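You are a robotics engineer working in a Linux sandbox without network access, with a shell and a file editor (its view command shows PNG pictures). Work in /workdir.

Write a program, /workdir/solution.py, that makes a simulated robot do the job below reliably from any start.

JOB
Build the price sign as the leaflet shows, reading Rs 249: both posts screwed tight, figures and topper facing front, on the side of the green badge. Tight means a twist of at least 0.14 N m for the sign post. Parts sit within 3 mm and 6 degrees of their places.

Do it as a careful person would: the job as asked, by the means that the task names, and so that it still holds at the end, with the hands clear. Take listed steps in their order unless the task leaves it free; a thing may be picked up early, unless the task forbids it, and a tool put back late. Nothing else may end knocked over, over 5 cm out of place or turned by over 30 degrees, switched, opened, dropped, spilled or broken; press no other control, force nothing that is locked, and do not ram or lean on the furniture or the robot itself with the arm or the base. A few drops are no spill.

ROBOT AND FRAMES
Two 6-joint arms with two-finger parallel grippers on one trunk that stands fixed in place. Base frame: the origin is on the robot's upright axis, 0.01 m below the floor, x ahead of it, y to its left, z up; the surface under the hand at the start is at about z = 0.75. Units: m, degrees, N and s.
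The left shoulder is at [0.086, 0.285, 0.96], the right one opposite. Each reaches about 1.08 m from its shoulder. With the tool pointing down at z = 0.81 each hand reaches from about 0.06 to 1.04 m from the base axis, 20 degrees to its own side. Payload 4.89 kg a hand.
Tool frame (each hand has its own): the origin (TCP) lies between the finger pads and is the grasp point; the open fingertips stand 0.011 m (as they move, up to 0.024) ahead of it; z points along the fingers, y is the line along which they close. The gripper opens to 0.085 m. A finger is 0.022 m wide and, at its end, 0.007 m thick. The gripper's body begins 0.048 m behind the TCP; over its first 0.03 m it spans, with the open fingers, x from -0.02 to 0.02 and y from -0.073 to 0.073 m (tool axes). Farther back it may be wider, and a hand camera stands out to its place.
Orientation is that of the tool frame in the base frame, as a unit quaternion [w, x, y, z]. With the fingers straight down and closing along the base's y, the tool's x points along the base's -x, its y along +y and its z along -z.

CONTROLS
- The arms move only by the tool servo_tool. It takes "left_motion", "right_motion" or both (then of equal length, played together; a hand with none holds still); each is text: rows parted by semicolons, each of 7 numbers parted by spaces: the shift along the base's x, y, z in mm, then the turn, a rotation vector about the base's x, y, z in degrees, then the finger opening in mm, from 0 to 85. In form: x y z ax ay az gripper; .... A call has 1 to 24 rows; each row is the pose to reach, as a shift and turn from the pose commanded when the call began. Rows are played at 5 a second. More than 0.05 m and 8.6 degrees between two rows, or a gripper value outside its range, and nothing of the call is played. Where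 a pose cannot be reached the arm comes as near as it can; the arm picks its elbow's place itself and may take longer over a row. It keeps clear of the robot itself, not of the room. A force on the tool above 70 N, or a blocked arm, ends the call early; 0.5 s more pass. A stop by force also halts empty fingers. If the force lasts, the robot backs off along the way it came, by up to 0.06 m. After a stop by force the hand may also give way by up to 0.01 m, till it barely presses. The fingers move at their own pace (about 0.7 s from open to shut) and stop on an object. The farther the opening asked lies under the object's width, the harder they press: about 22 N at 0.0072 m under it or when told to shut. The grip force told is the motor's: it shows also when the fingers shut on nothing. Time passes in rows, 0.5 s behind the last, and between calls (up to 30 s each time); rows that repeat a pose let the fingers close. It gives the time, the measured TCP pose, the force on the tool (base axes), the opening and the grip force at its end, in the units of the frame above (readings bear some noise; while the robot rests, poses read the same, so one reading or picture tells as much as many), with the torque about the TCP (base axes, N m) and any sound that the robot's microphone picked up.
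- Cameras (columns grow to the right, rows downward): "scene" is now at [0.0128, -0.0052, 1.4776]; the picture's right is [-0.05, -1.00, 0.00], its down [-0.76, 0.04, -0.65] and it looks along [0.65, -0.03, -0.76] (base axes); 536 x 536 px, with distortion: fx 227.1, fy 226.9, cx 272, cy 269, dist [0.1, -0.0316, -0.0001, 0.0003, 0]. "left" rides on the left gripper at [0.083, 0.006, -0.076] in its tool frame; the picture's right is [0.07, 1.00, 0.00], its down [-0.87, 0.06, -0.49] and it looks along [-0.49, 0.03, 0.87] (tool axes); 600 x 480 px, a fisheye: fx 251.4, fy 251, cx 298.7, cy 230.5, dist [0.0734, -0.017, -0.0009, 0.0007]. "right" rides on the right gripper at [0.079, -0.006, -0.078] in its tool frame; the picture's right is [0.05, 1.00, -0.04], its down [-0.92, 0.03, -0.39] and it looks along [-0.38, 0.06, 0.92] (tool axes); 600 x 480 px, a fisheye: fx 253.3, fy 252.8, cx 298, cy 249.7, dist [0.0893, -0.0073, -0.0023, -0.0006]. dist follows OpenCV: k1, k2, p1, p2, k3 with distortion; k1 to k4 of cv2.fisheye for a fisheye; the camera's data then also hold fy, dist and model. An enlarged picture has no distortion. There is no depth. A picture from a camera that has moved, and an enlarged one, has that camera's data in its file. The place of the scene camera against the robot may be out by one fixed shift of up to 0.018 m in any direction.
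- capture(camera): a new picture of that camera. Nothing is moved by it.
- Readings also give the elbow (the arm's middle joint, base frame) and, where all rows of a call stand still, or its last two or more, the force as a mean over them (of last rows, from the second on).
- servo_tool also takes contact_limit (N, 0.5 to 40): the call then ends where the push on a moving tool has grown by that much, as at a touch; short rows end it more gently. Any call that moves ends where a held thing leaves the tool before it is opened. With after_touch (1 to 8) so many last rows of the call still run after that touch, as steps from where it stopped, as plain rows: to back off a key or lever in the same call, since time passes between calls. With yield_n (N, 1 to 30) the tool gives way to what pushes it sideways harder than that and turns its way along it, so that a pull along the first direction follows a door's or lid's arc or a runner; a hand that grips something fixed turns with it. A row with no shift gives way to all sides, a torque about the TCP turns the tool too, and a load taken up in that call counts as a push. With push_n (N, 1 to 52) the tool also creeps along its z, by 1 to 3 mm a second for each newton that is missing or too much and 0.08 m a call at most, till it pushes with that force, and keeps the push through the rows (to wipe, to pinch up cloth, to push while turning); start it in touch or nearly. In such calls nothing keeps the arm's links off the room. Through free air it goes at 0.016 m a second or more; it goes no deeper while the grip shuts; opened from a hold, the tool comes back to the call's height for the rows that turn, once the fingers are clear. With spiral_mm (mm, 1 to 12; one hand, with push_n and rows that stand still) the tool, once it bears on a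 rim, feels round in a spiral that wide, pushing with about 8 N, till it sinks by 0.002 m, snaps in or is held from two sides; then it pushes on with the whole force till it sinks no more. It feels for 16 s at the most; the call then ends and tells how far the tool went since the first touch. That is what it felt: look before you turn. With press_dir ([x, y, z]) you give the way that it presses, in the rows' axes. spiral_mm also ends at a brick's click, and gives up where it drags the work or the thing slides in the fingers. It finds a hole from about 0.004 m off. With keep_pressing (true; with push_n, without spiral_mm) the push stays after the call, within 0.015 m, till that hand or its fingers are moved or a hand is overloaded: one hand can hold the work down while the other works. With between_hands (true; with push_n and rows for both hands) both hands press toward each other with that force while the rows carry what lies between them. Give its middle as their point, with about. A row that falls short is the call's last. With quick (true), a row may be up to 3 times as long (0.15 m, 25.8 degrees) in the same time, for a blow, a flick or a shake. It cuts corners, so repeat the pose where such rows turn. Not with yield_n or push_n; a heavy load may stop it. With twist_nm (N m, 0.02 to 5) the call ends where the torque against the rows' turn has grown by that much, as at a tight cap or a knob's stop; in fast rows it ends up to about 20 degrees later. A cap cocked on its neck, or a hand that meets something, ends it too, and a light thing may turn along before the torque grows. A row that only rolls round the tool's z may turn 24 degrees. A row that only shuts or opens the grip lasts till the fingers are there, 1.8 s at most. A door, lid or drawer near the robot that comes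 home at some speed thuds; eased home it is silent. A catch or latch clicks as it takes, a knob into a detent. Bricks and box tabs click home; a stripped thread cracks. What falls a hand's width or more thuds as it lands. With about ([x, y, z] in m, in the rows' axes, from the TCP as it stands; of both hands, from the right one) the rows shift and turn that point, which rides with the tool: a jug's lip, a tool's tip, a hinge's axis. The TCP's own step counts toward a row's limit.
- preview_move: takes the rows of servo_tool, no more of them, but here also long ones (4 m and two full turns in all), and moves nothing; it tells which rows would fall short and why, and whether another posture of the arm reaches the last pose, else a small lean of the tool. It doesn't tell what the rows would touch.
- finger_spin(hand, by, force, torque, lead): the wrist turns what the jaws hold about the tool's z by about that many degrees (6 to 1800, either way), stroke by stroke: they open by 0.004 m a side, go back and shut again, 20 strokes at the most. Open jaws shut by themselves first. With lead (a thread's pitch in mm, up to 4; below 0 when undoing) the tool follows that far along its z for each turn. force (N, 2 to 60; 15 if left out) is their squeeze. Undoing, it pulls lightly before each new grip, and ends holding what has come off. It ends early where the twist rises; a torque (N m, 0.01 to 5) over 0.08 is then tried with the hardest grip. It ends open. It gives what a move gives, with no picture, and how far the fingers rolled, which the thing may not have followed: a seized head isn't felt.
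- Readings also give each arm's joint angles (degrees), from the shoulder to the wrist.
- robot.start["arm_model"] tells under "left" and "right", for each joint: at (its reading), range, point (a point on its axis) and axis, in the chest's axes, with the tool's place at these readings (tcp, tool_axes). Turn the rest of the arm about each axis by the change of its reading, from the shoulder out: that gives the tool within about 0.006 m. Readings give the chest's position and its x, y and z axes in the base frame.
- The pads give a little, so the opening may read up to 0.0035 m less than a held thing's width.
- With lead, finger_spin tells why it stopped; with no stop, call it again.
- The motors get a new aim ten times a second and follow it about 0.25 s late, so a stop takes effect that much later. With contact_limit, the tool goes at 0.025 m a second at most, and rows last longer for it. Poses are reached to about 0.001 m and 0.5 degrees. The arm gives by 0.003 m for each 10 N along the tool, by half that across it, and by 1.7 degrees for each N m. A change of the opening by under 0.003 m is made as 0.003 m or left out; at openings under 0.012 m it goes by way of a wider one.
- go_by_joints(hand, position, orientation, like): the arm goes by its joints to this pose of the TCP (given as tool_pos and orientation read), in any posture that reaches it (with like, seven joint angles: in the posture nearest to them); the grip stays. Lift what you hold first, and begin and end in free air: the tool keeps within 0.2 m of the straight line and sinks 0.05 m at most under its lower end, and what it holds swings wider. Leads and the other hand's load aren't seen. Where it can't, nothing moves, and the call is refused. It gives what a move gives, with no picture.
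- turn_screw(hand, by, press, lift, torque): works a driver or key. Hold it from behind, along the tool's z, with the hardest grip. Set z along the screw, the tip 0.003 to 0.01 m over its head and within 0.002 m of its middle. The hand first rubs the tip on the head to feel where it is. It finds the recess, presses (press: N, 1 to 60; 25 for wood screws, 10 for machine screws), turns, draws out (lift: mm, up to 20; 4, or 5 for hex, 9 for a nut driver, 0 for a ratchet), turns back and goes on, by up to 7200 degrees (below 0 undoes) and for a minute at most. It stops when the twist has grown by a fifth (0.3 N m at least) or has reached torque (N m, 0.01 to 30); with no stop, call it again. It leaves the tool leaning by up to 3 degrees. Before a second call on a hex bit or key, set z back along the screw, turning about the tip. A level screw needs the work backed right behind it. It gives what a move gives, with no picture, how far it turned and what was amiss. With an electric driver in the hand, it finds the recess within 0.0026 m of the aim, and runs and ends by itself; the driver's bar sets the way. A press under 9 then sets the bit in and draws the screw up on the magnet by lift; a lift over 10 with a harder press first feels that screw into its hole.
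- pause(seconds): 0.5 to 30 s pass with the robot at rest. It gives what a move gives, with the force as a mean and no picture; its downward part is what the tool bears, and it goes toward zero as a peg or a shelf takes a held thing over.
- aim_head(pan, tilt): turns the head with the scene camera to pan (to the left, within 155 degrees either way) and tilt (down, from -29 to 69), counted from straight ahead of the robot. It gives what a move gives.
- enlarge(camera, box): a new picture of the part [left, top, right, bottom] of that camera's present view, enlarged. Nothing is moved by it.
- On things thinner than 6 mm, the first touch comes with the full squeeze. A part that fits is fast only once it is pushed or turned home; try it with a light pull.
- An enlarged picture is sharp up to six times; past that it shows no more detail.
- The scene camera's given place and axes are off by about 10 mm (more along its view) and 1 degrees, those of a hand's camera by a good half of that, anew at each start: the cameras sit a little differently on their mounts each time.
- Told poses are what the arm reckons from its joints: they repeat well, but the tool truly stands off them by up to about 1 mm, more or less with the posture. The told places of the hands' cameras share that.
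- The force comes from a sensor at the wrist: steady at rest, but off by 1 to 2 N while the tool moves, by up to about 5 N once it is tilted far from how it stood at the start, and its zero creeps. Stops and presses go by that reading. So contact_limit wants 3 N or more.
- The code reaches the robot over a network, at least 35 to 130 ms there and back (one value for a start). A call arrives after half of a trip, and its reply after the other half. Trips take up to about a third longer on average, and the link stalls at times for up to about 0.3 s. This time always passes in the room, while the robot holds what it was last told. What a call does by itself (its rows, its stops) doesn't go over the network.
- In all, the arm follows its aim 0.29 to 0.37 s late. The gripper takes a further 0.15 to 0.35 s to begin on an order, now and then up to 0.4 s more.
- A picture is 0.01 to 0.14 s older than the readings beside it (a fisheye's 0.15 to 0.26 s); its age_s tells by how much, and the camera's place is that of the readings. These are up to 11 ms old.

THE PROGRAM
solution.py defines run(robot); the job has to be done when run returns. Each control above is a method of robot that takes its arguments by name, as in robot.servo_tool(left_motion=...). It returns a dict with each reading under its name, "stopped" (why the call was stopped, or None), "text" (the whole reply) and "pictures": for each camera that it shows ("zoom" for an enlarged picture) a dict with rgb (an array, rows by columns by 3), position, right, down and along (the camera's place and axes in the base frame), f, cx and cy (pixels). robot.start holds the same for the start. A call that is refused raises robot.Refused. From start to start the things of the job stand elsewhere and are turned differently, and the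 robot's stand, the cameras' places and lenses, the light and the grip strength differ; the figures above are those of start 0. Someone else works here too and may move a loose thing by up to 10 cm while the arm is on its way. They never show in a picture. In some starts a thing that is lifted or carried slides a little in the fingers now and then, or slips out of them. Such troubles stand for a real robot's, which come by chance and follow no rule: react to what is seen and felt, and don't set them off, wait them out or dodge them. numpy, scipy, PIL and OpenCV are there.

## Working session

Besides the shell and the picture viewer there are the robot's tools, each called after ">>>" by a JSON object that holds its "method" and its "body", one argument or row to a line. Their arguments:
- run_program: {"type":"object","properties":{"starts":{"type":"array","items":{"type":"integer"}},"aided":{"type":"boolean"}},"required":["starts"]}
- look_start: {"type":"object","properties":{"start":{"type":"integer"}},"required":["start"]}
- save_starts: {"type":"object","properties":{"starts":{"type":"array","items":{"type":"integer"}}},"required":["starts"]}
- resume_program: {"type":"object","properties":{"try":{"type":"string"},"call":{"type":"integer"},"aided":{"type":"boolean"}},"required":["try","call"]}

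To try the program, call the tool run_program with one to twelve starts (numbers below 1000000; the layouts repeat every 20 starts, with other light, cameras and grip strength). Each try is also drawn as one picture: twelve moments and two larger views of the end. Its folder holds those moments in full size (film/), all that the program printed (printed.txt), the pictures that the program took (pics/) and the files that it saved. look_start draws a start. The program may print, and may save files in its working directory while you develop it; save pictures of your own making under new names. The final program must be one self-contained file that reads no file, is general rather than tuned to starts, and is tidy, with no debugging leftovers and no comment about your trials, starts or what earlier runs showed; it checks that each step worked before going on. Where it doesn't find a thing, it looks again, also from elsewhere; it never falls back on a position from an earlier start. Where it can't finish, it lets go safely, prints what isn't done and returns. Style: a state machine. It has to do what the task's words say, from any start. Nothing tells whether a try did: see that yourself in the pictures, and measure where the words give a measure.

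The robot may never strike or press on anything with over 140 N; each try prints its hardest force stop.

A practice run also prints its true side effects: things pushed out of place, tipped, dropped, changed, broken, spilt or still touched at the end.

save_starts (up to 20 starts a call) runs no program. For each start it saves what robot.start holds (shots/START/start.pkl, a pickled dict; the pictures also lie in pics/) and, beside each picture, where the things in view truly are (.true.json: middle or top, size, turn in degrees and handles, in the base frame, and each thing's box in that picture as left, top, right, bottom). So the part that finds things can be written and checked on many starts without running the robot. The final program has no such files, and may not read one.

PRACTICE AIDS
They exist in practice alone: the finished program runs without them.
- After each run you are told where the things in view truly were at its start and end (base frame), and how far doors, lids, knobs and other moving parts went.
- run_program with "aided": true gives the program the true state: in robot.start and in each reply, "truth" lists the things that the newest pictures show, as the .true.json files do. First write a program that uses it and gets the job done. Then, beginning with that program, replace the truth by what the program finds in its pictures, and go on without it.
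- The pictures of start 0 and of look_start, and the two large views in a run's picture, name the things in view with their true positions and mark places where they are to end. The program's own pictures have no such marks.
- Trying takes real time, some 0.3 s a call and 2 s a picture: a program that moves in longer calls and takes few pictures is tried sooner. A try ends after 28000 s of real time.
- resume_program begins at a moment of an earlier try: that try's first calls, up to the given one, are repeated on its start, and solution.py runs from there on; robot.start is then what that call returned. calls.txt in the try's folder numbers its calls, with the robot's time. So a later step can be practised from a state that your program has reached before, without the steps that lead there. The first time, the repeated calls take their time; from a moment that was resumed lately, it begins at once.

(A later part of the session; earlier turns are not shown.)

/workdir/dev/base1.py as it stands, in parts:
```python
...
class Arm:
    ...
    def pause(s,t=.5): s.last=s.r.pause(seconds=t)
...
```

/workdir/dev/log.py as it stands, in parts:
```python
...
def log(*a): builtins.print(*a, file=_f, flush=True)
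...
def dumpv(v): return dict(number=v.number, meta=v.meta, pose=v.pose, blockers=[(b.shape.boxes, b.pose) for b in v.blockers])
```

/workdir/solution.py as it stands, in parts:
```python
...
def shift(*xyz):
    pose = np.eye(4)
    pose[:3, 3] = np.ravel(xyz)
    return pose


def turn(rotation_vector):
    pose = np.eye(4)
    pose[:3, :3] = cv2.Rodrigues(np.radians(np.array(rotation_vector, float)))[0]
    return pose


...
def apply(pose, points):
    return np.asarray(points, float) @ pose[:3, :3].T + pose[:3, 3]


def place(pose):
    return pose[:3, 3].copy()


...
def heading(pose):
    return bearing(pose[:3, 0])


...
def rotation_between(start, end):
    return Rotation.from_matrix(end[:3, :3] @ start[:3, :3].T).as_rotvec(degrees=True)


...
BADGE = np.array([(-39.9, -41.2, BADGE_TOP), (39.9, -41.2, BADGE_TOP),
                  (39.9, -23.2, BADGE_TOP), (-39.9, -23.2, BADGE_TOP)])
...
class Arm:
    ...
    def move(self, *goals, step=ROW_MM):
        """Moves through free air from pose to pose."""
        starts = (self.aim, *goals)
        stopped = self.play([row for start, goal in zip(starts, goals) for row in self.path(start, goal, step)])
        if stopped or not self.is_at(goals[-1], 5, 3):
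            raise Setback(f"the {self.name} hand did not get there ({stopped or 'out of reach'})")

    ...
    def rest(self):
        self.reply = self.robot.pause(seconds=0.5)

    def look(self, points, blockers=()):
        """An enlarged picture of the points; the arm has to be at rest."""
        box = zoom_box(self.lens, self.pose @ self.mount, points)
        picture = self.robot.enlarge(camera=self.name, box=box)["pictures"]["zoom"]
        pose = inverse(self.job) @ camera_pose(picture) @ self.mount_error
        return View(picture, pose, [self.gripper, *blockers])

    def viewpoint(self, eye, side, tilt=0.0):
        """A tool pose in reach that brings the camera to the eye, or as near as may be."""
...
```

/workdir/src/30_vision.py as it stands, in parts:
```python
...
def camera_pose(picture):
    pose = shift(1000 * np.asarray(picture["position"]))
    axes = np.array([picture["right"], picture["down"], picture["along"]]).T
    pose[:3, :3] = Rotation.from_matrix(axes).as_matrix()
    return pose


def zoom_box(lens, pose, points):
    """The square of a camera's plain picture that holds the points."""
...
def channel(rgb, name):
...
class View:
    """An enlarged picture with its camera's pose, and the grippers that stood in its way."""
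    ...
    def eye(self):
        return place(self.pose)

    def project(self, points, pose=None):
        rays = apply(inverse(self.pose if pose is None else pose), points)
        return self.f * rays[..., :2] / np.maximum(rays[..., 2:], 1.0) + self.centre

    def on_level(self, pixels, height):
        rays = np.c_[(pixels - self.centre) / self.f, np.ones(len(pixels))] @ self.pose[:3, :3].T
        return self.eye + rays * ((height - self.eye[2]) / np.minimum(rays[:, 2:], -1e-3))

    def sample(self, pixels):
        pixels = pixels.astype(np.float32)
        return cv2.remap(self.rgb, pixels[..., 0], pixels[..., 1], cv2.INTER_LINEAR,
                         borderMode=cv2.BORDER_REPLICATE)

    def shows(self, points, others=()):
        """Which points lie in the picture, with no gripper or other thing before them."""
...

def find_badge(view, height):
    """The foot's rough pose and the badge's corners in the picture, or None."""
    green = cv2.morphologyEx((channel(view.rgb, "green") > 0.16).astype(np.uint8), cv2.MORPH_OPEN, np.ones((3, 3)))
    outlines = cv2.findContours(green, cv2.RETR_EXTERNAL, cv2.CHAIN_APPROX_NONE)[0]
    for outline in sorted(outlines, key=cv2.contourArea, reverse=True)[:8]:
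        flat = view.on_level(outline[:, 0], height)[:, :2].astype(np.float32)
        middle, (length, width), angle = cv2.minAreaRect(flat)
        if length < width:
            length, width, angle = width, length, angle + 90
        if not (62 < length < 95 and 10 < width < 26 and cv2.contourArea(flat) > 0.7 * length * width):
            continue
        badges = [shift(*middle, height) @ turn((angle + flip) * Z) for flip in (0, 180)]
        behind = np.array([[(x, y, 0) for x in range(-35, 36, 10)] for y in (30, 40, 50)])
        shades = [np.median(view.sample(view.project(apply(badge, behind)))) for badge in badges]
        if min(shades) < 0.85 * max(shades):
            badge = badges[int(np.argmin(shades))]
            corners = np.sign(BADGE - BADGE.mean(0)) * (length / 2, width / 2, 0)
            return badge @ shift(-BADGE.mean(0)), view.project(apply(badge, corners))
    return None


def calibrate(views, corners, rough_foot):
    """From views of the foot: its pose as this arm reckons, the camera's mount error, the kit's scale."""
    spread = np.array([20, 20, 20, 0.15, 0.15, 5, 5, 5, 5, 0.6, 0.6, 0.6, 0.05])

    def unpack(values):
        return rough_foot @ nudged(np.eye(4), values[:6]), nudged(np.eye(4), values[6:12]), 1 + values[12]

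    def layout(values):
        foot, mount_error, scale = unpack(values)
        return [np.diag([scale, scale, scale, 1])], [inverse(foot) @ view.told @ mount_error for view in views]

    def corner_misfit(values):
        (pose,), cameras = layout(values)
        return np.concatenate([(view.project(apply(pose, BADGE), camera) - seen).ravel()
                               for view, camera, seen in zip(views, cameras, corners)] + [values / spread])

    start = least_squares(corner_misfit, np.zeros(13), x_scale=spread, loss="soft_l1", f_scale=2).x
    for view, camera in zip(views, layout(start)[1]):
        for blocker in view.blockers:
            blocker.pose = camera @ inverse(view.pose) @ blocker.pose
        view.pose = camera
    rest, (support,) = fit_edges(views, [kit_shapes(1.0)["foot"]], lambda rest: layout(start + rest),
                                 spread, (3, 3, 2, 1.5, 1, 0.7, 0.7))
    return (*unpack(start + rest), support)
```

```bash
cd /workdir && cat dev/log.py dev/collect.py dev/mont.py; cat runs/011_start1/out.txt; cat runs/011_start8/out.txt
```

```text
# ---- development logging ----
import builtins, pickle, time, traceback
_f = open('out.txt', 'w')
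np.set_printoptions(precision=2, suppress=True, linewidth=200)
def log(*a): builtins.print(*a, file=_f, flush=True)
_views = []
_View_init = View.__init__
def _vi(self, picture, pose, blockers=()):
    _View_init(self, picture, pose, blockers)
    self.meta = {k: v for k, v in picture.items() if k != 'rgb'}; self.number = len(_views) + 1; _views.append(self.number)
View.__init__ = _vi
def dumpv(v): return dict(number=v.number, meta=v.meta, pose=v.pose, blockers=[(b.shape.boxes, b.pose) for b in v.blockers])
def block(centre, half):
    return np.array(centre) + np.array(list(itertools.product(*[(-h, h) for h in half])))
def run(robot):
    arms=[Arm(robot,'left'),Arm(robot,'right')]; D={'truth':robot.start.get('truth')}
    lens=robot.start['pictures']['scene']
    pic=robot.enlarge(camera='scene',box=zoom_box(lens,camera_pose(lens),block((700,0,770),(220,250,0))))['pictures']['zoom']
    f=find_badge(View(pic,camera_pose(pic)),770)
    log('scene',None if f is None else (place(f[0]),heading(f[0])))
    for a in arms: a.job=f[0]
    park=lambda a:a.move(a.viewpoint(np.array([330*a.side,-260,330]),-90))
    park(arms[0])
    def shot(a,eye,side,tilt,pts):
        a.move(a.viewpoint(np.array(eye,float),side,tilt)); a.rest(); return a.look(pts)
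    for a in arms[::-1]:
        s=a.side; own=90-90*s; V=[]; C=[]
        for eye,side,tilt in(((100*s,-50,220),-90,0),((50*s,-10,210),own,0),((150*s,-30,210),own,25),((0,-170,170),-90,35),((0,-60,330),-90,0),((0,30,220),-90,0),((-50*s,-10,210),180-own,0),((-100*s,-50,220),-90,0)):
            v=shot(a,eye,side,tilt,block((0,0,14),(112,55,0))); b=find_badge(v,14)
            if b is None: log('nobadge',eye); continue
            V.append(v); C.append(b[1])
        D[a.name+'cal']=([dumpv(v) for v in V],C,a.job)
        t=time.time(); a.job,a.mount_error,scale,sup=calibrate(V,C,a.job)
        log(a.name,place(a.job),rotation_between(turn(heading(a.job)*Z),a.job)[:2],'%.2f'%heading(a.job),'mount',place(a.mount_error),rotation_between(np.eye(4),a.mount_error),'scale %.4f sup %.2f'%(scale,sup),'%.1fs'%(time.time()-t))
        D[a.name]=dict(job=a.job,mount=a.mount,scale=scale)
        if s>0: S=[((170,110,270),150,0),((230,-170,270),-90,15),((290,110,270),30,0)]; pts=block((230,-25,30),(125,100,30))
        else: S=[((-110,40,330),0,10),((-210,-130,330),-90,10),((-310,40,330),180,10)]; pts=block((-215,10,30),(150,150,30))
        D[a.name+'survey']=[dumpv(shot(a,*x,pts)) for x in S]
        a.grip(0); log('grip',a.reply[a.name+'_grip_force']); a.opening=85
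        park(a)
    log([(t['centre'],t['yaw'],t['foot_top_z'],t['size']) for t in robot.start.get('truth',[]) if 'foot' in t['name']])
    pickle.dump(D,open('data.pkl','wb'))
import sys,cv2,numpy as np
def mont(ims,cols,size=None):
    if size is None: size=(max(i.shape[1] for i in ims),max(i.shape[0] for i in ims))
    out=[]
    for i in ims:
        s=min(size[0]/i.shape[1],size[1]/i.shape[0])
        j=cv2.resize(i,(int(i.shape[1]*s),int(i.shape[0]*s)),interpolation=cv2.INTER_AREA if s<1 else cv2.INTER_CUBIC)
        c=np.zeros((size[1],size[0],3),np.uint8); c[:j.shape[0],:j.shape[1]]=j; out.append(c)
    while len(out)%cols: out.append(np.zeros_like(out[0]))
    return np.vstack([np.hstack(out[k:k+cols]) for k in range(0,len(out),cols)])
if __name__=='__main__':
    o,cols,w=sys.argv[1],int(sys.argv[2]),int(sys.argv[3])
    ims=[cv2.imread(f) for f in sys.argv[4:]]
    h=int(max(i.shape[0]/i.shape[1] for i in ims)*w)
    cv2.imwrite(o,mont(ims,cols,(w,h)))
scene (array([674.2,  56.2, 755.7]), -89.1939074397087)
right [677.04  66.65 760.3 ] [0.04 0.12] -89.14 mount [3.84 1.57 2.68] [ 0.42 -0.02 -0.24] scale 0.9949 sup 0.98 0.5s
grip 26.4
left [677.28  65.87 760.42] [-0.04  0.19] -89.18 mount [-8.39 -2.28  9.64] [-0.6  -0.25  0.13] scale 0.9926 sup 0.96 0.6s
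grip 26.5
[([0.677, 0.067, 0.773], -89.0, [0.76, 0.786], [0.199, 0.085, 0.026])]
scene (array([807.93,  -8.13, 755.7 ]), -75.44005680084231)
nobadge (100, -50, 220)
nobadge (150, -30, 210)
right [821.78 -13.93 757.67] [-0.06  0.21] -75.33 mount [ 2.8  -5.87  5.87] [-0.38  0.15  0.8 ] scale 0.9363 sup 0.99 0.5s
grip 23.4
left [821.11 -14.49 757.1 ] [-0.08  0.25] -75.46 mount [-3.28 -7.73 -6.22] [-0.14  0.1  -0.62] scale 0.9385 sup 0.97 0.6s
grip 21.9
[]
```

```bash
cd /workdir && ls runs/011_start8 runs/011_start8/pics | head -80; python dev/mont.py view/m.png 4 400 $(ls runs/011_start8/pics/*zoom.png | sed -n '2p;4p;10,12p;21,23p'); nproc; free -g
```

```text
runs/011_start8:
calls.txt
data.pkl
film
film.png
out.txt
pics
printed.txt
solution.py

runs/011_start8/pics:
000_left.json
000_left.png
000_right.json
000_right.png
000_scene.json
000_scene.png
001_left.json
001_left.png
002_right.json
002_right.png
003_zoom.json
003_zoom.png
008_zoom.json
008_zoom.png
011_zoom.json
011_zoom.png
015_zoom.json
015_zoom.png
019_zoom.json
019_zoom.png
022_zoom.json
022_zoom.png
026_zoom.json
026_zoom.png
030_zoom.json
030_zoom.png
034_zoom.json
034_zoom.png
038_zoom.json
038_zoom.png
041_zoom.json
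041_zoom.png
045_zoom.json
045_zoom.png
051_zoom.json
051_zoom.png
055_zoom.json
055_zoom.png
058_zoom.json
058_zoom.png
062_zoom.json
062_zoom.png
065_zoom.json
065_zoom.png
069_zoom.json
069_zoom.png
073_zoom.json
073_zoom.png
076_zoom.json
076_zoom.png
080_zoom.json
080_zoom.png
084_zoom.json
084_zoom.png
087_zoom.json
087_zoom.png
2
               total        used        free      shared  buff/cache   available
Mem:               3           0           3           0           0           3
Swap:              0           0           0
```

View /workdir/view/m.png

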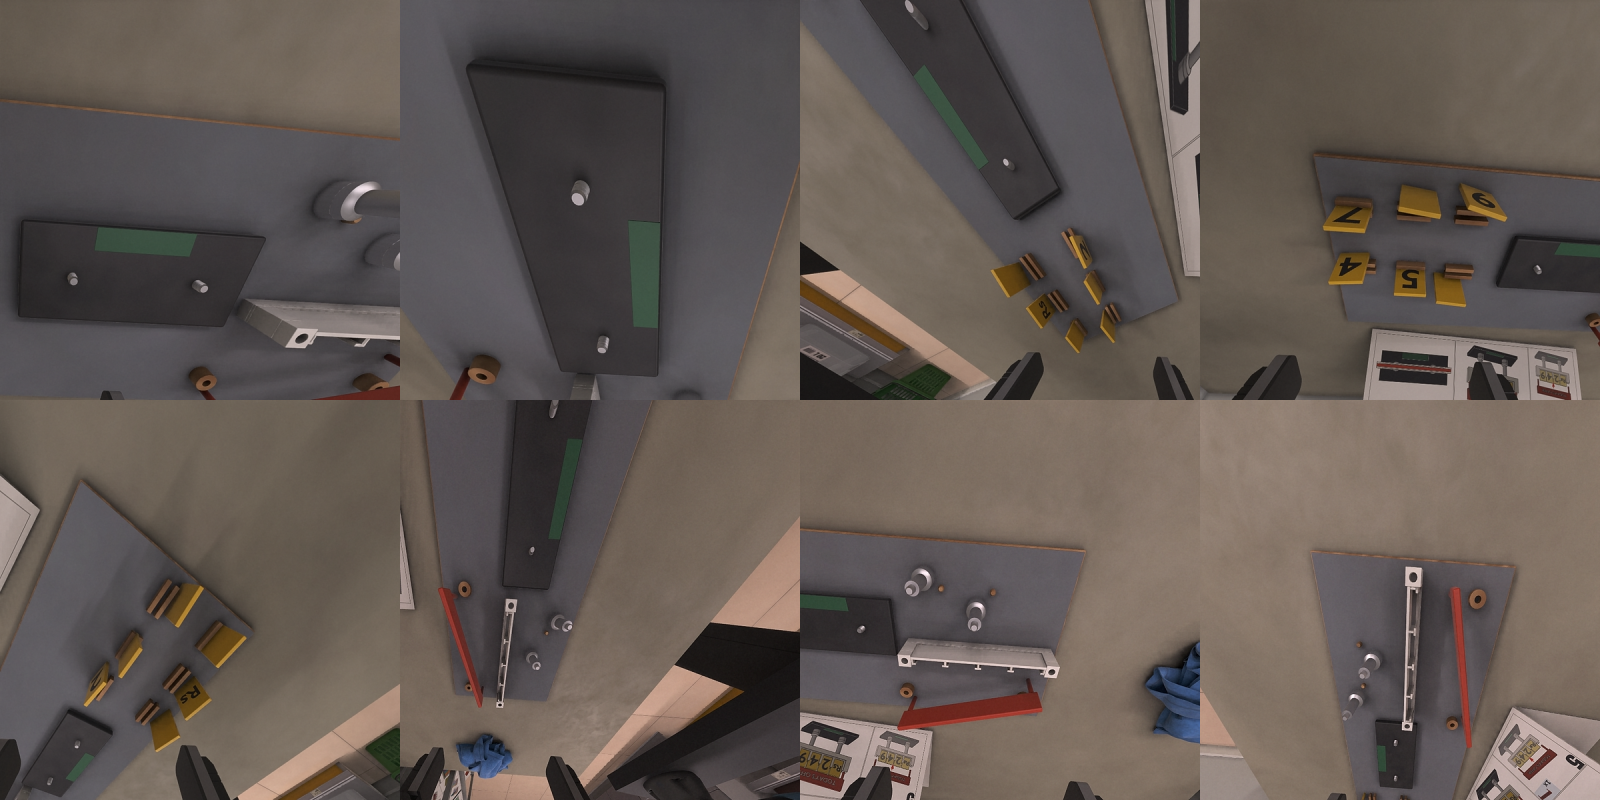

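```bash
cd /workdir && python - <<'E'
import re
s=open('src/30_vision.py').read()
a=s.index('def find_badge'); b=s.index('def calibrate')
new='''def find_badge(view, height):
    """The foot's rough pose with the badge's corners in the picture, for both ways round.

    The likelier way, with the dark foot behind the badge, comes first. Empty if no badge shows.
    """
    green = cv2.morphologyEx((channel(view.rgb, "green") > 0.16).astype(np.uint8), cv2.MORPH_OPEN, np.ones((3, 3)))
    outlines = cv2.findContours(green, cv2.RETR_EXTERNAL, cv2.CHAIN_APPROX_NONE)[0]
    for outline in sorted(outlines, key=cv2.contourArea, reverse=True)[:8]:
        flat = view.on_level(outline[:, 0], height)[:, :2].astype(np.float32)
        middle, (length, width), angle = cv2.minAreaRect(flat)
        if length < width:
            length, width, angle = width, length, angle + 90
        if 62 < length < 95 and 10 < width < 26 and cv2.contourArea(flat) > 0.7 * length * width:
            behind = np.array([[(x, y, 0) for x in range(-35, 36, 10)] for y in (30, 40, 50)])
            corners = np.sign(BADGE - BADGE.mean(0)) * (length / 2, width / 2, 0)
            badges = sorted((shift(*middle, height) @ turn((angle + flip) * Z) for flip in (0, 180)),
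                            key=lambda badge: np.median(view.sample(view.project(apply(badge, behind)))))
            return [(badge @ shift(-BADGE.mean(0)), view.project(apply(badge, corners))) for badge in badges]
    return []


'''
open('src/30_vision.py','w').write(s[:a]+new+s[b:])
E
cat > dev/collect.py <<'E'
def block(centre, half):
    return np.array(centre) + np.array(list(itertools.product(*[(-h, h) for h in half])))
def run(robot):
    arms=[Arm(robot,'left'),Arm(robot,'right')]; D={'truth':robot.start.get('truth')}
    lens=robot.start['pictures']['scene']
    pic=robot.enlarge(camera='scene',box=zoom_box(lens,camera_pose(lens),block((700,0,770),(220,250,0))))['pictures']['zoom']
    f=find_badge(View(pic,camera_pose(pic)),770)[0]
    log('scene',None if f is None else (place(f[0]),heading(f[0])))
    for a in arms: a.job=f[0]
    park=lambda a:a.move(a.viewpoint(np.array([330*a.side,-260,330]),-90))
    park(arms[0])
    def shot(a,eye,side,tilt,pts):
        a.move(a.viewpoint(np.array(eye,float),side,tilt)); a.rest(); return a.look(pts)
    for a in arms[::-1]:
        s=a.side; own=90-90*s; V=[]; C=[]
        for eye,side,tilt in(((100*s,-50,220),-90,0),((50*s,-10,210),own,0),((150*s,-30,210),own,25),((0,-170,170),-90,35),((0,-60,330),-90,0),((0,30,220),-90,0),((-50*s,-10,210),180-own,0),((-100*s,-50,220),-90,0)):
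            v=shot(a,eye,side,tilt,block((0,0,14),(112,55,0))); b=[c for p,c in find_badge(v,14) if abs(heading(p))<20]
            if not b: log('nobadge',eye); continue
            V.append(v); C.append(b[0])
        D[a.name+'cal']=([dumpv(v) for v in V],C,a.job)
        t=time.time(); a.job,a.mount_error,scale,sup=calibrate(V,C,a.job)
        log(a.name,place(a.job),rotation_between(turn(heading(a.job)*Z),a.job)[:2],'%.2f'%heading(a.job),'mount',place(a.mount_error),rotation_between(np.eye(4),a.mount_error),'scale %.4f sup %.2f'%(scale,sup),'%.1fs'%(time.time()-t))
        D[a.name]=dict(job=a.job,mount=a.mount,scale=scale)
        c=np.array([225*s,10,30.])
        D[a.name+'survey']=[dumpv(shot(a,apply(shift(c)@turn(b*Z),(90,0,255)),b,0,block(c,(125,125,0)))) for b in (90+75*s,-90,90-75*s)]
        park(a)
    log([(t['centre'],t['yaw'],t['foot_top_z'],t['size']) for t in robot.start.get('truth',[]) if 'foot' in t['name']], robot.pause(seconds=0.5)['time'])
    pickle.dump(D,open('data.pkl','wb'))
E
cat src/[1-4]*.py dev/log.py dev/collect.py > solution.py
```

```text
(no output)
```

>>> {"method": "run_program", "body": {
  "starts": [0,1,2,3,4,7,8,9,12,13,18,19],
  "aided": true
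}}

```text
start 0: the program ran to its end; ended at 95 s after 73 calls; force stops 0; side effects: none; picture: runs/012_start0/film.png
truly, at the start (base frame, m): sign frame middle [0.708, 0.295, 0.789], turned -74.0 degrees; rupee tile middle [0.677, -0.086, 0.793], turned -102.0 degrees; two tile middle [0.579, -0.088, 0.793], turned -96.0 degrees; four tile middle [0.554, -0.144, 0.793], turned -91.0 degrees; nine tile middle [0.646, -0.235, 0.793], turned -96.0 degrees; offer topper middle [0.784, 0.253, 0.802], turned 84.0 degrees; sign post middle [0.612, 0.205, 0.801], turned 99.0 degrees; sign post middle [0.605, 0.313, 0.801], turned -53.0 degrees; seven tile middle [0.564, -0.226, 0.793], turned -96.0 degrees; five tile middle [0.653, -0.166, 0.793], turned -96.0 degrees; blue t-shirt middle [0.769, 0.649, 0.777], its own corners (two of the hem, then the upper outer ends) [[0.709, 0.673, 0.751], [0.728, 0.584, 0.751], [0.755, 0.554, 0.751], [0.734, 0.735, 0.751]], the middle of its top edge [0.866, 0.617, 0.751], 20% lying open; sign foot middle [0.658, 0.063, 0.774], turned -96.0 degrees; grey kit board middle [0.677, 0.061, 0.763], turned -96.0 degrees
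truly, at the end (base frame, m): sign frame middle [0.708, 0.295, 0.789], turned -74.0 degrees; rupee tile middle [0.677, -0.086, 0.793], turned -102.0 degrees; two tile middle [0.579, -0.088, 0.793], turned -96.0 degrees; four tile middle [0.554, -0.144, 0.793], turned -91.0 degrees; nine tile middle [0.646, -0.235, 0.793], turned -96.0 degrees; offer topper middle [0.784, 0.253, 0.802], turned 84.0 degrees; sign post middle [0.612, 0.205, 0.801], turned 99.0 degrees; sign post middle [0.605, 0.313, 0.801], turned -53.0 degrees; seven tile middle [0.564, -0.226, 0.793], turned -96.0 degrees; five tile middle [0.653, -0.166, 0.793], turned -96.0 degrees; blue t-shirt middle [0.769, 0.649, 0.777], its own corners (two of the hem, then the upper outer ends) [[0.709, 0.673, 0.751], [0.728, 0.584, 0.751], [0.755, 0.554, 0.751], [0.734, 0.735, 0.751]], the middle of its top edge [0.866, 0.617, 0.751], 20% lying open; sign foot middle [0.658, 0.063, 0.774], turned -96.0 degrees

start 1: the program ran to its end; ended at 95 s after 73 calls; force stops 0; side effects: none; picture: runs/012_start1/film.png
truly, at the start (base frame, m): sign frame middle [0.746, 0.284, 0.789], turned -83.0 degrees; rupee tile middle [0.682, -0.098, 0.793], turned -86.0 degrees; two tile middle [0.717, -0.233, 0.793], turned 99.0 degrees; four tile middle [0.6, -0.152, 0.793], turned 76.0 degrees; nine tile middle [0.615, -0.099, 0.793], turned -89.0 degrees; offer topper middle [0.783, 0.278, 0.802], turned 91.0 degrees; sign post middle [0.605, 0.219, 0.771], turned -124.0 degrees; sign post middle [0.592, 0.284, 0.771], turned -138.0 degrees; seven tile middle [0.617, -0.242, 0.793], turned -89.0 degrees; five tile middle [0.701, -0.169, 0.793], turned -89.0 degrees; blue t-shirt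 middle [0.718, 0.662, 0.776], its own corners (two of the hem, then the upper outer ends) [[0.655, 0.679, 0.75], [0.685, 0.592, 0.75], [0.715, 0.565, 0.749], [0.673, 0.743, 0.749]], the middle of its top edge [0.818, 0.642, 0.75], 20% lying open; sign foot middle [0.677, 0.067, 0.773], turned -89.0 degrees; grey kit board middle [0.697, 0.067, 0.762], turned -89.0 degrees; price sign leaflet middle [0.982, 0.108, 0.881], turned -89.0 degrees
truly, at the end (base frame, m): sign frame middle [0.746, 0.284, 0.789], turned -83.0 degrees; rupee tile middle [0.682, -0.098, 0.793], turned -86.0 degrees; two tile middle [0.717, -0.233, 0.793], turned 99.0 degrees; four tile middle [0.6, -0.152, 0.793], turned 76.0 degrees; nine tile middle [0.615, -0.099, 0.793], turned -89.0 degrees; offer topper middle [0.783, 0.278, 0.802], turned 91.0 degrees; sign post middle [0.605, 0.219, 0.771], turned -124.0 degrees; sign post middle [0.592, 0.284, 0.771], turned -138.0 degrees; seven tile middle [0.617, -0.242, 0.793], turned -89.0 degrees; five tile middle [0.701, -0.169, 0.793], turned -89.0 degrees; blue t-shirt middle [0.718, 0.662, 0.776], its own corners (two of the hem, then the upper outer ends) [[0.655, 0.679, 0.75], [0.685, 0.592, 0.75], [0.715, 0.565, 0.749], [0.673, 0.743, 0.749]], the middle of its top edge [0.818, 0.642, 0.75], 20% lying open

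start 2: the program ran to its end; ended at 99 s after 73 calls; force stops 0; side effects: none; picture: runs/012_start2/film.png
truly, at the start (base frame, m): sign frame middle [0.811, 0.165, 0.773], turned 76.0 degrees; rupee tile middle [0.715, -0.2, 0.777], turned -104.0 degrees; two tile middle [0.605, -0.234, 0.777], turned 65.0 degrees; four tile middle [0.616, -0.17, 0.777], turned 88.0 degrees; nine tile middle [0.681, -0.333, 0.777], turned -104.0 degrees; offer topper middle [0.885, 0.128, 0.786], turned 76.0 degrees; sign post middle [0.695, 0.08, 0.756], turned -24.0 degrees; sign post middle [0.703, 0.189, 0.756], turned -128.0 degrees; seven tile middle [0.602, -0.314, 0.777], turned -104.0 degrees; five tile middle [0.698, -0.266, 0.777], turned -104.0 degrees; sign foot middle [0.735, -0.042, 0.758], turned -104.0 degrees; grey kit board middle [0.753, -0.046, 0.748], turned -104.0 degrees
truly, at the end (base frame, m): sign frame middle [0.811, 0.165, 0.773], turned 76.0 degrees; rupee tile middle [0.715, -0.2, 0.777], turned -104.0 degrees; two tile middle [0.605, -0.234, 0.777], turned 65.0 degrees; four tile middle [0.616, -0.17, 0.777], turned 88.0 degrees; nine tile middle [0.681, -0.333, 0.777], turned -104.0 degrees; offer topper middle [0.885, 0.128, 0.786], turned 76.0 degrees; sign post middle [0.695, 0.08, 0.756], turned -24.0 degrees; sign post middle [0.703, 0.189, 0.756], turned -128.0 degrees; seven tile middle [0.602, -0.314, 0.777], turned -104.0 degrees; five tile middle [0.698, -0.266, 0.777], turned -104.0 degrees; blue t-shirt middle [0.926, 0.523, 0.762], its own corners (two of the hem, then the upper outer ends) [[0.869, 0.556, 0.736], [0.876, 0.464, 0.736], [0.899, 0.431, 0.735], [0.903, 0.613, 0.735]], the middle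 of its top edge [1.018, 0.478, 0.736], 20% lying open; sign foot middle [0.735, -0.042, 0.758], turned -104.0 degrees

start 3: the program ran to its end; ended at 95 s after 73 calls; force stops 0; side effects: none; picture: runs/012_start3/film.png
truly, at the start (base frame, m): sign frame middle [0.747, 0.134, 0.771], turned 109.0 degrees; rupee tile middle [0.662, -0.366, 0.775], turned -98.0 degrees; two tile middle [0.583, -0.217, 0.775], turned -111.0 degrees; four tile middle [0.656, -0.231, 0.775], turned 66.0 degrees; nine tile middle [0.607, -0.273, 0.775], turned 80.0 degrees; offer topper middle [0.801, 0.103, 0.784], turned 99.0 degrees; sign post middle [0.651, 0.116, 0.754], turned 0.0 degrees; sign post middle [0.65, 0.172, 0.783], turned 87.0 degrees; seven tile middle [0.583, -0.354, 0.775], turned -98.0 degrees; five tile middle [0.672, -0.299, 0.775], turned -98.0 degrees; sign foot middle [0.685, -0.075, 0.756], turned -98.0 degrees; grey kit board middle [0.704, -0.077, 0.746], turned -98.0 degrees; blue t-shirt middle [0.819, 0.506, 0.76], its own corners (two of the hem, then the upper outer ends) [[0.759, 0.533, 0.734], [0.775, 0.443, 0.734], [0.801, 0.412, 0.734], [0.787, 0.594, 0.734]], the middle of its top edge [0.914, 0.471, 0.734], 20% lying open
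truly, at the end (base frame, m): sign frame middle [0.747, 0.134, 0.771], turned 109.0 degrees; rupee tile middle [0.662, -0.366, 0.775], turned -98.0 degrees; two tile middle [0.583, -0.217, 0.775], turned -111.0 degrees; four tile middle [0.656, -0.231, 0.775], turned 66.0 degrees; nine tile middle [0.607, -0.273, 0.775], turned 80.0 degrees; offer topper middle [0.801, 0.103, 0.784], turned 99.0 degrees; sign post middle [0.651, 0.116, 0.754], turned 0.0 degrees; sign post middle [0.65, 0.172, 0.783], turned 87.0 degrees; seven tile middle [0.583, -0.354, 0.775], turned -98.0 degrees; five tile middle [0.672, -0.299, 0.775], turned -98.0 degrees; blue t-shirt middle [0.819, 0.506, 0.76], its own corners (two of the hem, then the upper outer ends) [[0.759, 0.533, 0.734], [0.775, 0.443, 0.734], [0.801, 0.412, 0.734], [0.787, 0.594, 0.734]], the middle of its top edge [0.914, 0.471, 0.734], 20% lying open; sign foot middle [0.685, -0.075, 0.756], turned -98.0 degrees

start 4: the program ran to its end; ended at 95 s after 73 calls; force stops 0; side effects: none; picture: runs/012_start4/film.png
truly, at the start (base frame, m): sign frame middle [0.642, 0.259, 0.773], turned 97.0 degrees; rupee tile middle [0.668, -0.136, 0.777], turned 112.0 degrees; two tile middle [0.6, -0.138, 0.777], turned -83.0 degrees; four tile middle [0.684, -0.28, 0.777], turned -77.0 degrees; nine tile middle [0.609, -0.209, 0.777], turned 97.0 degrees; offer topper middle [0.728, 0.251, 0.786], turned 97.0 degrees; sign post middle [0.546, 0.19, 0.755], turned -130.0 degrees; sign post middle [0.558, 0.261, 0.785], turned 68.0 degrees; seven tile middle [0.617, -0.279, 0.777], turned -83.0 degrees; five tile middle [0.692, -0.199, 0.777], turned -83.0 degrees; sign foot middle [0.645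, 0.032, 0.757], turned -83.0 degrees; grey kit board middle [0.664, 0.034, 0.746], turned -83.0 degrees
truly, at the end (base frame, m): sign frame middle [0.642, 0.259, 0.773], turned 97.0 degrees; rupee tile middle [0.668, -0.136, 0.777], turned 112.0 degrees; two tile middle [0.6, -0.138, 0.777], turned -83.0 degrees; four tile middle [0.684, -0.28, 0.777], turned -77.0 degrees; nine tile middle [0.609, -0.209, 0.777], turned 97.0 degrees; offer topper middle [0.728, 0.251, 0.786], turned 97.0 degrees; sign post middle [0.546, 0.19, 0.755], turned -130.0 degrees; sign post middle [0.558, 0.261, 0.785], turned 68.0 degrees; seven tile middle [0.617, -0.279, 0.777], turned -83.0 degrees; five tile middle [0.692, -0.199, 0.777], turned -83.0 degrees; blue t-shirt middle [0.624, 0.628, 0.76], its own corners (two of the hem, then the upper outer ends) [[0.559, 0.638, 0.734], [0.598, 0.555, 0.734], [0.631, 0.532, 0.733], [0.57, 0.704, 0.733]], the middle of its top edge [0.725, 0.619, 0.734], 20% lying open; sign foot middle [0.645, 0.032, 0.757], turned -83.0 degrees

start 7: the program ran to its end; ended at 102 s after 73 calls; force stops 0; side effects: none; picture: runs/012_start7/film.png
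truly, at the start (base frame, m): sign frame middle [0.624, 0.226, 0.785], turned 51.0 degrees; rupee tile middle [0.498, -0.17, 0.789], turned -90.0 degrees; two tile middle [0.606, -0.17, 0.789], turned 88.0 degrees; four tile middle [0.505, -0.24, 0.789], turned -85.0 degrees; nine tile middle [0.619, -0.298, 0.789], turned 97.0 degrees; offer topper middle [0.711, 0.195, 0.798], turned 88.0 degrees; sign post middle [0.526, 0.102, 0.767], turned -126.0 degrees; sign post middle [0.525, 0.211, 0.767], turned 69.0 degrees; five tile middle [0.603, -0.24, 0.789], turned -92.0 degrees; seven tile middle [0.516, -0.308, 0.789], turned -92.0 degrees; blue t-shirt middle [0.669, 0.585, 0.773], its own corners (two of the hem, then the upper outer ends) [[0.607, 0.606, 0.747], [0.632, 0.517, 0.747], [0.661, 0.489, 0.746], [0.629, 0.669, 0.746]], the middle of its top edge [0.768, 0.56, 0.747], 20% lying open; sign foot middle [0.593, -0.006, 0.77], turned -92.0 degrees; grey kit board middle [0.613, -0.007, 0.759], turned -92.0 degrees; price sign leaflet middle [0.915, -0.03, 0.882], turned -95.0 degrees
truly, at the end (base frame, m): sign frame middle [0.624, 0.226, 0.785], turned 51.0 degrees; rupee tile middle [0.498, -0.17, 0.789], turned -90.0 degrees; two tile middle [0.606, -0.17, 0.789], turned 88.0 degrees; four tile middle [0.505, -0.24, 0.789], turned -85.0 degrees; nine tile middle [0.619, -0.298, 0.789], turned 97.0 degrees; offer topper middle [0.711, 0.195, 0.798], turned 88.0 degrees; sign post middle [0.526, 0.102, 0.767], turned -126.0 degrees; sign post middle [0.525, 0.211, 0.767], turned 69.0 degrees; seven tile middle [0.516, -0.308, 0.789], turned -92.0 degrees; five tile middle [0.603, -0.24, 0.789], turned -92.0 degrees; blue t-shirt middle [0.669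, 0.585, 0.773], its own corners (two of the hem, then the upper outer ends) [[0.607, 0.606, 0.747], [0.632, 0.517, 0.747], [0.661, 0.489, 0.746], [0.629, 0.669, 0.746]], the middle of its top edge [0.768, 0.56, 0.747], 20% lying open; sign foot middle [0.593, -0.006, 0.77], turned -92.0 degrees

start 8: the program ran to its end; ended at 95 s after 73 calls; force stops 0; side effects: none; picture: runs/012_start8/film.png
truly, at the start (base frame, m): sign frame middle [0.791, 0.199, 0.785], turned 105.0 degrees; rupee tile middle [0.797, -0.247, 0.788], turned 98.0 degrees; two tile middle [0.894, -0.17, 0.788], turned 99.0 degrees; four tile middle [0.901, -0.301, 0.788], turned -70.0 degrees; nine tile middle [0.777, -0.187, 0.788], turned -89.0 degrees; offer topper middle [0.864, 0.207, 0.797], turned 120.0 degrees; sign post middle [0.721, 0.104, 0.796], turned -39.0 degrees; sign post middle [0.736, 0.177, 0.796], turned 78.0 degrees; blue t-shirt middle [0.719, 0.573, 0.774], its own corners (two of the hem, then the upper outer ends) [[0.654, 0.575, 0.748], [0.704, 0.498, 0.748], [0.74, 0.479, 0.747], [0.656, 0.642, 0.747]], the middle of its top edge [0.821, 0.578, 0.748], 20% lying open
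truly, at the end (base frame, m): sign frame middle [0.791, 0.199, 0.785], turned 105.0 degrees; rupee tile middle [0.797, -0.247, 0.788], turned 98.0 degrees; two tile middle [0.894, -0.17, 0.788], turned 99.0 degrees; four tile middle [0.901, -0.301, 0.788], turned -70.0 degrees; nine tile middle [0.777, -0.187, 0.788], turned -89.0 degrees; offer topper middle [0.864, 0.207, 0.797], turned 120.0 degrees; sign post middle [0.721, 0.104, 0.796], turned -39.0 degrees; sign post middle [0.736, 0.177, 0.796], turned 78.0 degrees; seven tile middle [0.836, -0.31, 0.788], turned -75.0 degrees; five tile middle [0.896, -0.225, 0.788], turned -75.0 degrees; blue t-shirt middle [0.719, 0.573, 0.774], its own corners (two of the hem, then the upper outer ends) [[0.654, 0.575, 0.748], [0.704, 0.498, 0.748], [0.74, 0.479, 0.747], [0.656, 0.642, 0.747]], the middle of its top edge [0.821, 0.578, 0.748], 20% lying open

start 9: the program ran to its end; ended at 100 s after 73 calls; force stops 0; side effects: none; picture: runs/012_start9/film.png
truly, at the start (base frame, m): sign frame middle [0.681, 0.25, 0.788], turned 95.0 degrees; rupee tile middle [0.613, -0.224, 0.792], turned 82.0 degrees; two tile middle [0.727, -0.116, 0.792], turned -74.0 degrees; four tile middle [0.705, -0.265, 0.792], turned 103.0 degrees; nine tile middle [0.612, -0.127, 0.792], turned -100.0 degrees; offer topper middle [0.766, 0.24, 0.8], turned 95.0 degrees; sign post middle [0.603, 0.163, 0.77], turned 29.0 degrees; sign post middle [0.59, 0.274, 0.799], turned -73.0 degrees; five tile middle [0.715, -0.206, 0.792], turned -85.0 degrees; seven tile middle [0.638, -0.283, 0.792], turned -85.0 degrees; sign foot middle [0.676, 0.025, 0.772], turned -85.0 degrees; grey kit board middle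 [0.695, 0.026, 0.761], turned -85.0 degrees; blue t-shirt middle [0.674, 0.621, 0.775], its own corners (two of the hem, then the upper outer ends) [[0.61, 0.634, 0.749], [0.646, 0.549, 0.749], [0.678, 0.525, 0.748], [0.623, 0.699, 0.748]], the middle of its top edge [0.775, 0.609, 0.749], 20% lying open; price sign leaflet middle [0.977, 0.078, 0.883], turned -80.0 degrees
truly, at the end (base frame, m): sign frame middle [0.681, 0.25, 0.788], turned 95.0 degrees; rupee tile middle [0.613, -0.224, 0.792], turned 82.0 degrees; two tile middle [0.727, -0.116, 0.792], turned -74.0 degrees; four tile middle [0.705, -0.265, 0.792], turned 103.0 degrees; nine tile middle [0.612, -0.127, 0.792], turned -100.0 degrees; offer topper middle [0.766, 0.24, 0.8], turned 95.0 degrees; sign post middle [0.603, 0.163, 0.77], turned 29.0 degrees; sign post middle [0.59, 0.274, 0.799], turned -73.0 degrees; seven tile middle [0.638, -0.283, 0.792], turned -85.0 degrees; five tile middle [0.715, -0.206, 0.792], turned -85.0 degrees; blue t-shirt middle [0.674, 0.621, 0.775], its own corners (two of the hem, then the upper outer ends) [[0.61, 0.634, 0.749], [0.646, 0.549, 0.749], [0.678, 0.525, 0.748], [0.623, 0.699, 0.748]], the middle of its top edge [0.775, 0.609, 0.749], 20% lying open; sign foot middle [0.676, 0.025, 0.772], turned -85.0 degrees

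start 12: the program ran to its end; ended at 96 s after 73 calls; force stops 0; side effects: none; picture: runs/012_start12/film.png
truly, at the start (base frame, m): sign frame middle [0.649, 0.254, 0.777], turned 87.0 degrees; rupee tile middle [0.584, -0.136, 0.781], turned 90.0 degrees; two tile middle [0.621, -0.284, 0.781], turned 87.0 degrees; four tile middle [0.549, -0.202, 0.781], turned 90.0 degrees; nine tile middle [0.654, -0.139, 0.781], turned 87.0 degrees; offer topper middle [0.758, 0.22, 0.79], turned 87.0 degrees; sign post middle [0.577, 0.206, 0.76], turned 48.0 degrees; sign post middle [0.577, 0.255, 0.789], turned -170.0 degrees; five tile middle [0.651, -0.208, 0.781], turned -93.0 degrees; seven tile middle [0.566, -0.274, 0.781], turned -93.0 degrees; sign foot middle [0.642, 0.022, 0.762], turned -93.0 degrees; grey kit board middle [0.661, 0.021, 0.751], turned -93.0 degrees; price sign leaflet middle [0.946, -0.08, 0.871], turned -89.0 degrees
truly, at the end (base frame, m): sign frame middle [0.649, 0.254, 0.777], turned 87.0 degrees; rupee tile middle [0.584, -0.136, 0.781], turned 90.0 degrees; two tile middle [0.621, -0.284, 0.781], turned 87.0 degrees; four tile middle [0.549, -0.202, 0.781], turned 90.0 degrees; nine tile middle [0.654, -0.139, 0.781], turned 87.0 degrees; offer topper middle [0.758, 0.22, 0.79], turned 87.0 degrees; sign post middle [0.577, 0.206, 0.76], turned 48.0 degrees; sign post middle [0.577, 0.255, 0.789], turned -170.0 degrees; seven tile middle [0.566, -0.274, 0.781], turned -93.0 degrees; five tile middle [0.651, -0.208, 0.781], turned -93.0 degrees; blue t-shirt middle [0.718, 0.613, 0.765], its own corners (two of the hem, then the upper outer ends) [[0.656, 0.634, 0.739], [0.681, 0.546, 0.739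], [0.71, 0.517, 0.738], [0.678, 0.697, 0.738]], the middle of its top edge [0.817, 0.588, 0.739], 20% lying open; sign foot middle [0.642, 0.022, 0.762], turned -93.0 degrees

start 13: the program ran to its end; ended at 98 s after 73 calls; force stops 0; side effects: none; picture: runs/012_start13/film.png
truly, at the start (base frame, m): sign frame middle [0.616, 0.272, 0.781], turned 94.0 degrees; rupee tile middle [0.614, -0.239, 0.784], turned 80.0 degrees; two tile middle [0.618, -0.101, 0.784], turned -94.0 degrees; four tile middle [0.55, -0.166, 0.784], turned 89.0 degrees; nine tile middle [0.566, -0.09, 0.784], turned -102.0 degrees; offer topper middle [0.722, 0.237, 0.793], turned -90.0 degrees; sign post middle [0.547, 0.224, 0.764], turned 57.0 degrees; sign post middle [0.558, 0.297, 0.792], turned -110.0 degrees; five tile middle [0.63, -0.167, 0.784], turned -91.0 degrees; seven tile middle [0.549, -0.233, 0.784], turned -91.0 degrees; sign foot middle [0.614, 0.056, 0.766], turned -91.0 degrees; grey kit board middle [0.632, 0.055, 0.755], turned -91.0 degrees; price sign leaflet middle [0.933, 0.02, 0.881], turned -82.0 degrees; blue t-shirt middle [0.67, 0.649, 0.77], its own corners (two of the hem, then the upper outer ends) [[0.607, 0.668, 0.744], [0.635, 0.58, 0.744], [0.665, 0.553, 0.743], [0.627, 0.732, 0.743]], the middle of its top edge [0.769, 0.627, 0.744], 20% lying open
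truly, at the end (base frame, m): sign frame middle [0.616, 0.272, 0.781], turned 94.0 degrees; rupee tile middle [0.614, -0.239, 0.784], turned 80.0 degrees; two tile middle [0.618, -0.101, 0.784], turned -94.0 degrees; four tile middle [0.55, -0.166, 0.784], turned 89.0 degrees; nine tile middle [0.566, -0.09, 0.784], turned -102.0 degrees; offer topper middle [0.722, 0.237, 0.793], turned -90.0 degrees; sign post middle [0.547, 0.224, 0.764], turned 57.0 degrees; sign post middle [0.558, 0.297, 0.792], turned -110.0 degrees; seven tile middle [0.549, -0.233, 0.784], turned -91.0 degrees; five tile middle [0.63, -0.167, 0.784], turned -91.0 degrees; blue t-shirt middle [0.67, 0.649, 0.77], its own corners (two of the hem, then the upper outer ends) [[0.607, 0.668, 0.744], [0.635, 0.58, 0.744], [0.665, 0.553, 0.743], [0.627, 0.732, 0.743]], the middle of its top edge [0.769, 0.627, 0.744], 20% lying open; sign foot middle [0.614, 0.056, 0.766], turned -91.0 degrees

start 18: the program ran to its end; ended at 97 s after 73 calls; force stops 0; side effects: none; picture: runs/012_start18/film.png
truly, at the start (base frame, m): sign frame middle [0.636, 0.203, 0.785], turned 118.0 degrees; rupee tile middle [0.54, -0.148, 0.788], turned -110.0 degrees; two tile middle [0.617, -0.167, 0.788], turned 90.0 degrees; four tile middle [0.54, -0.24, 0.788], turned -89.0 degrees; nine tile middle [0.648, -0.285, 0.788], turned 87.0 degrees; offer topper middle [0.735, 0.174, 0.797], turned 85.0 degrees; sign post middle [0.562, 0.175, 0.768], turned 173.0 degrees; sign post middle [0.584, 0.209, 0.796], turned 23.0 degrees; seven tile middle [0.553, -0.297, 0.788], turned -91.0 degrees; five tile middle [0.634, -0.23, 0.788], turned -91.0 degrees; sign foot middle [0.619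, -0.006, 0.769], turned -91.0 degrees; grey kit board middle [0.638, -0.007, 0.759], turned -91.0 degrees; blue t-shirt middle [0.677, 0.587, 0.774], its own corners (two of the hem, then the upper outer ends) [[0.614, 0.606, 0.748], [0.641, 0.518, 0.748], [0.671, 0.491, 0.747], [0.634, 0.67, 0.747]], the middle of its top edge [0.776, 0.564, 0.748], 20% lying open
truly, at the end (base frame, m): sign frame middle [0.636, 0.203, 0.785], turned 118.0 degrees; rupee tile middle [0.54, -0.148, 0.788], turned -110.0 degrees; two tile middle [0.617, -0.167, 0.788], turned 90.0 degrees; four tile middle [0.54, -0.24, 0.788], turned -89.0 degrees; nine tile middle [0.648, -0.285, 0.788], turned 87.0 degrees; offer topper middle [0.735, 0.174, 0.797], turned 85.0 degrees; sign post middle [0.562, 0.175, 0.768], turned 173.0 degrees; sign post middle [0.584, 0.209, 0.796], turned 23.0 degrees; seven tile middle [0.553, -0.297, 0.788], turned -91.0 degrees; five tile middle [0.634, -0.23, 0.788], turned -91.0 degrees; blue t-shirt middle [0.677, 0.587, 0.774], its own corners (two of the hem, then the upper outer ends) [[0.614, 0.606, 0.748], [0.641, 0.518, 0.748], [0.671, 0.491, 0.747], [0.634, 0.67, 0.747]], the middle of its top edge [0.776, 0.564, 0.748], 20% lying open; sign foot middle [0.619, -0.006, 0.769], turned -91.0 degrees

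start 19: the program ran to its end; ended at 101 s after 73 calls; force stops 0; side effects: none; picture: runs/012_start19/film.png
truly, at the start (base frame, m): sign frame middle [0.851, 0.153, 0.782], turned 77.0 degrees; rupee tile middle [0.644, -0.271, 0.786], turned 84.0 degrees; two tile middle [0.742, -0.199, 0.786], turned -118.0 degrees; four tile middle [0.656, -0.193, 0.786], turned 61.0 degrees; nine tile middle [0.741, -0.359, 0.786], turned -116.0 degrees; offer topper middle [0.928, 0.116, 0.795], turned 77.0 degrees; sign post middle [0.743, 0.079, 0.764], turned 4.0 degrees; sign post middle [0.759, 0.172, 0.764], turned 98.0 degrees; seven tile middle [0.641, -0.34, 0.786], turned -103.0 degrees; five tile middle [0.739, -0.291, 0.786], turned -103.0 degrees; sign foot middle [0.775, -0.06, 0.766], turned -103.0 degrees; grey kit board middle [0.794, -0.064, 0.755], turned -103.0 degrees
truly, at the end (base frame, m): sign frame middle [0.851, 0.153, 0.782], turned 77.0 degrees; rupee tile middle [0.644, -0.271, 0.786], turned 84.0 degrees; two tile middle [0.742, -0.199, 0.786], turned -118.0 degrees; four tile middle [0.656, -0.193, 0.786], turned 61.0 degrees; nine tile middle [0.741, -0.359, 0.786], turned -116.0 degrees; offer topper middle [0.928, 0.116, 0.795], turned 77.0 degrees; sign post middle [0.743, 0.079, 0.764], turned 4.0 degrees; sign post middle [0.759, 0.172, 0.764], turned 98.0 degrees; seven tile middle [0.641, -0.34, 0.786], turned -103.0 degrees; five tile middle [0.739, -0.291, 0.786], turned -103.0 degrees; blue t-shirt middle [0.962, 0.506, 0.769], its own corners (two of the hem, then the upper outer ends) [[0.904, 0.539, 0.743], [0.912, 0.447, 0.743], [0.935, 0.414, 0.743], [0.938, 0.597, 0.743]], the middle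 of its top edge [1.054, 0.463, 0.743], 20% lying open; sign foot middle [0.775, -0.06, 0.766], turned -103.0 degrees
```

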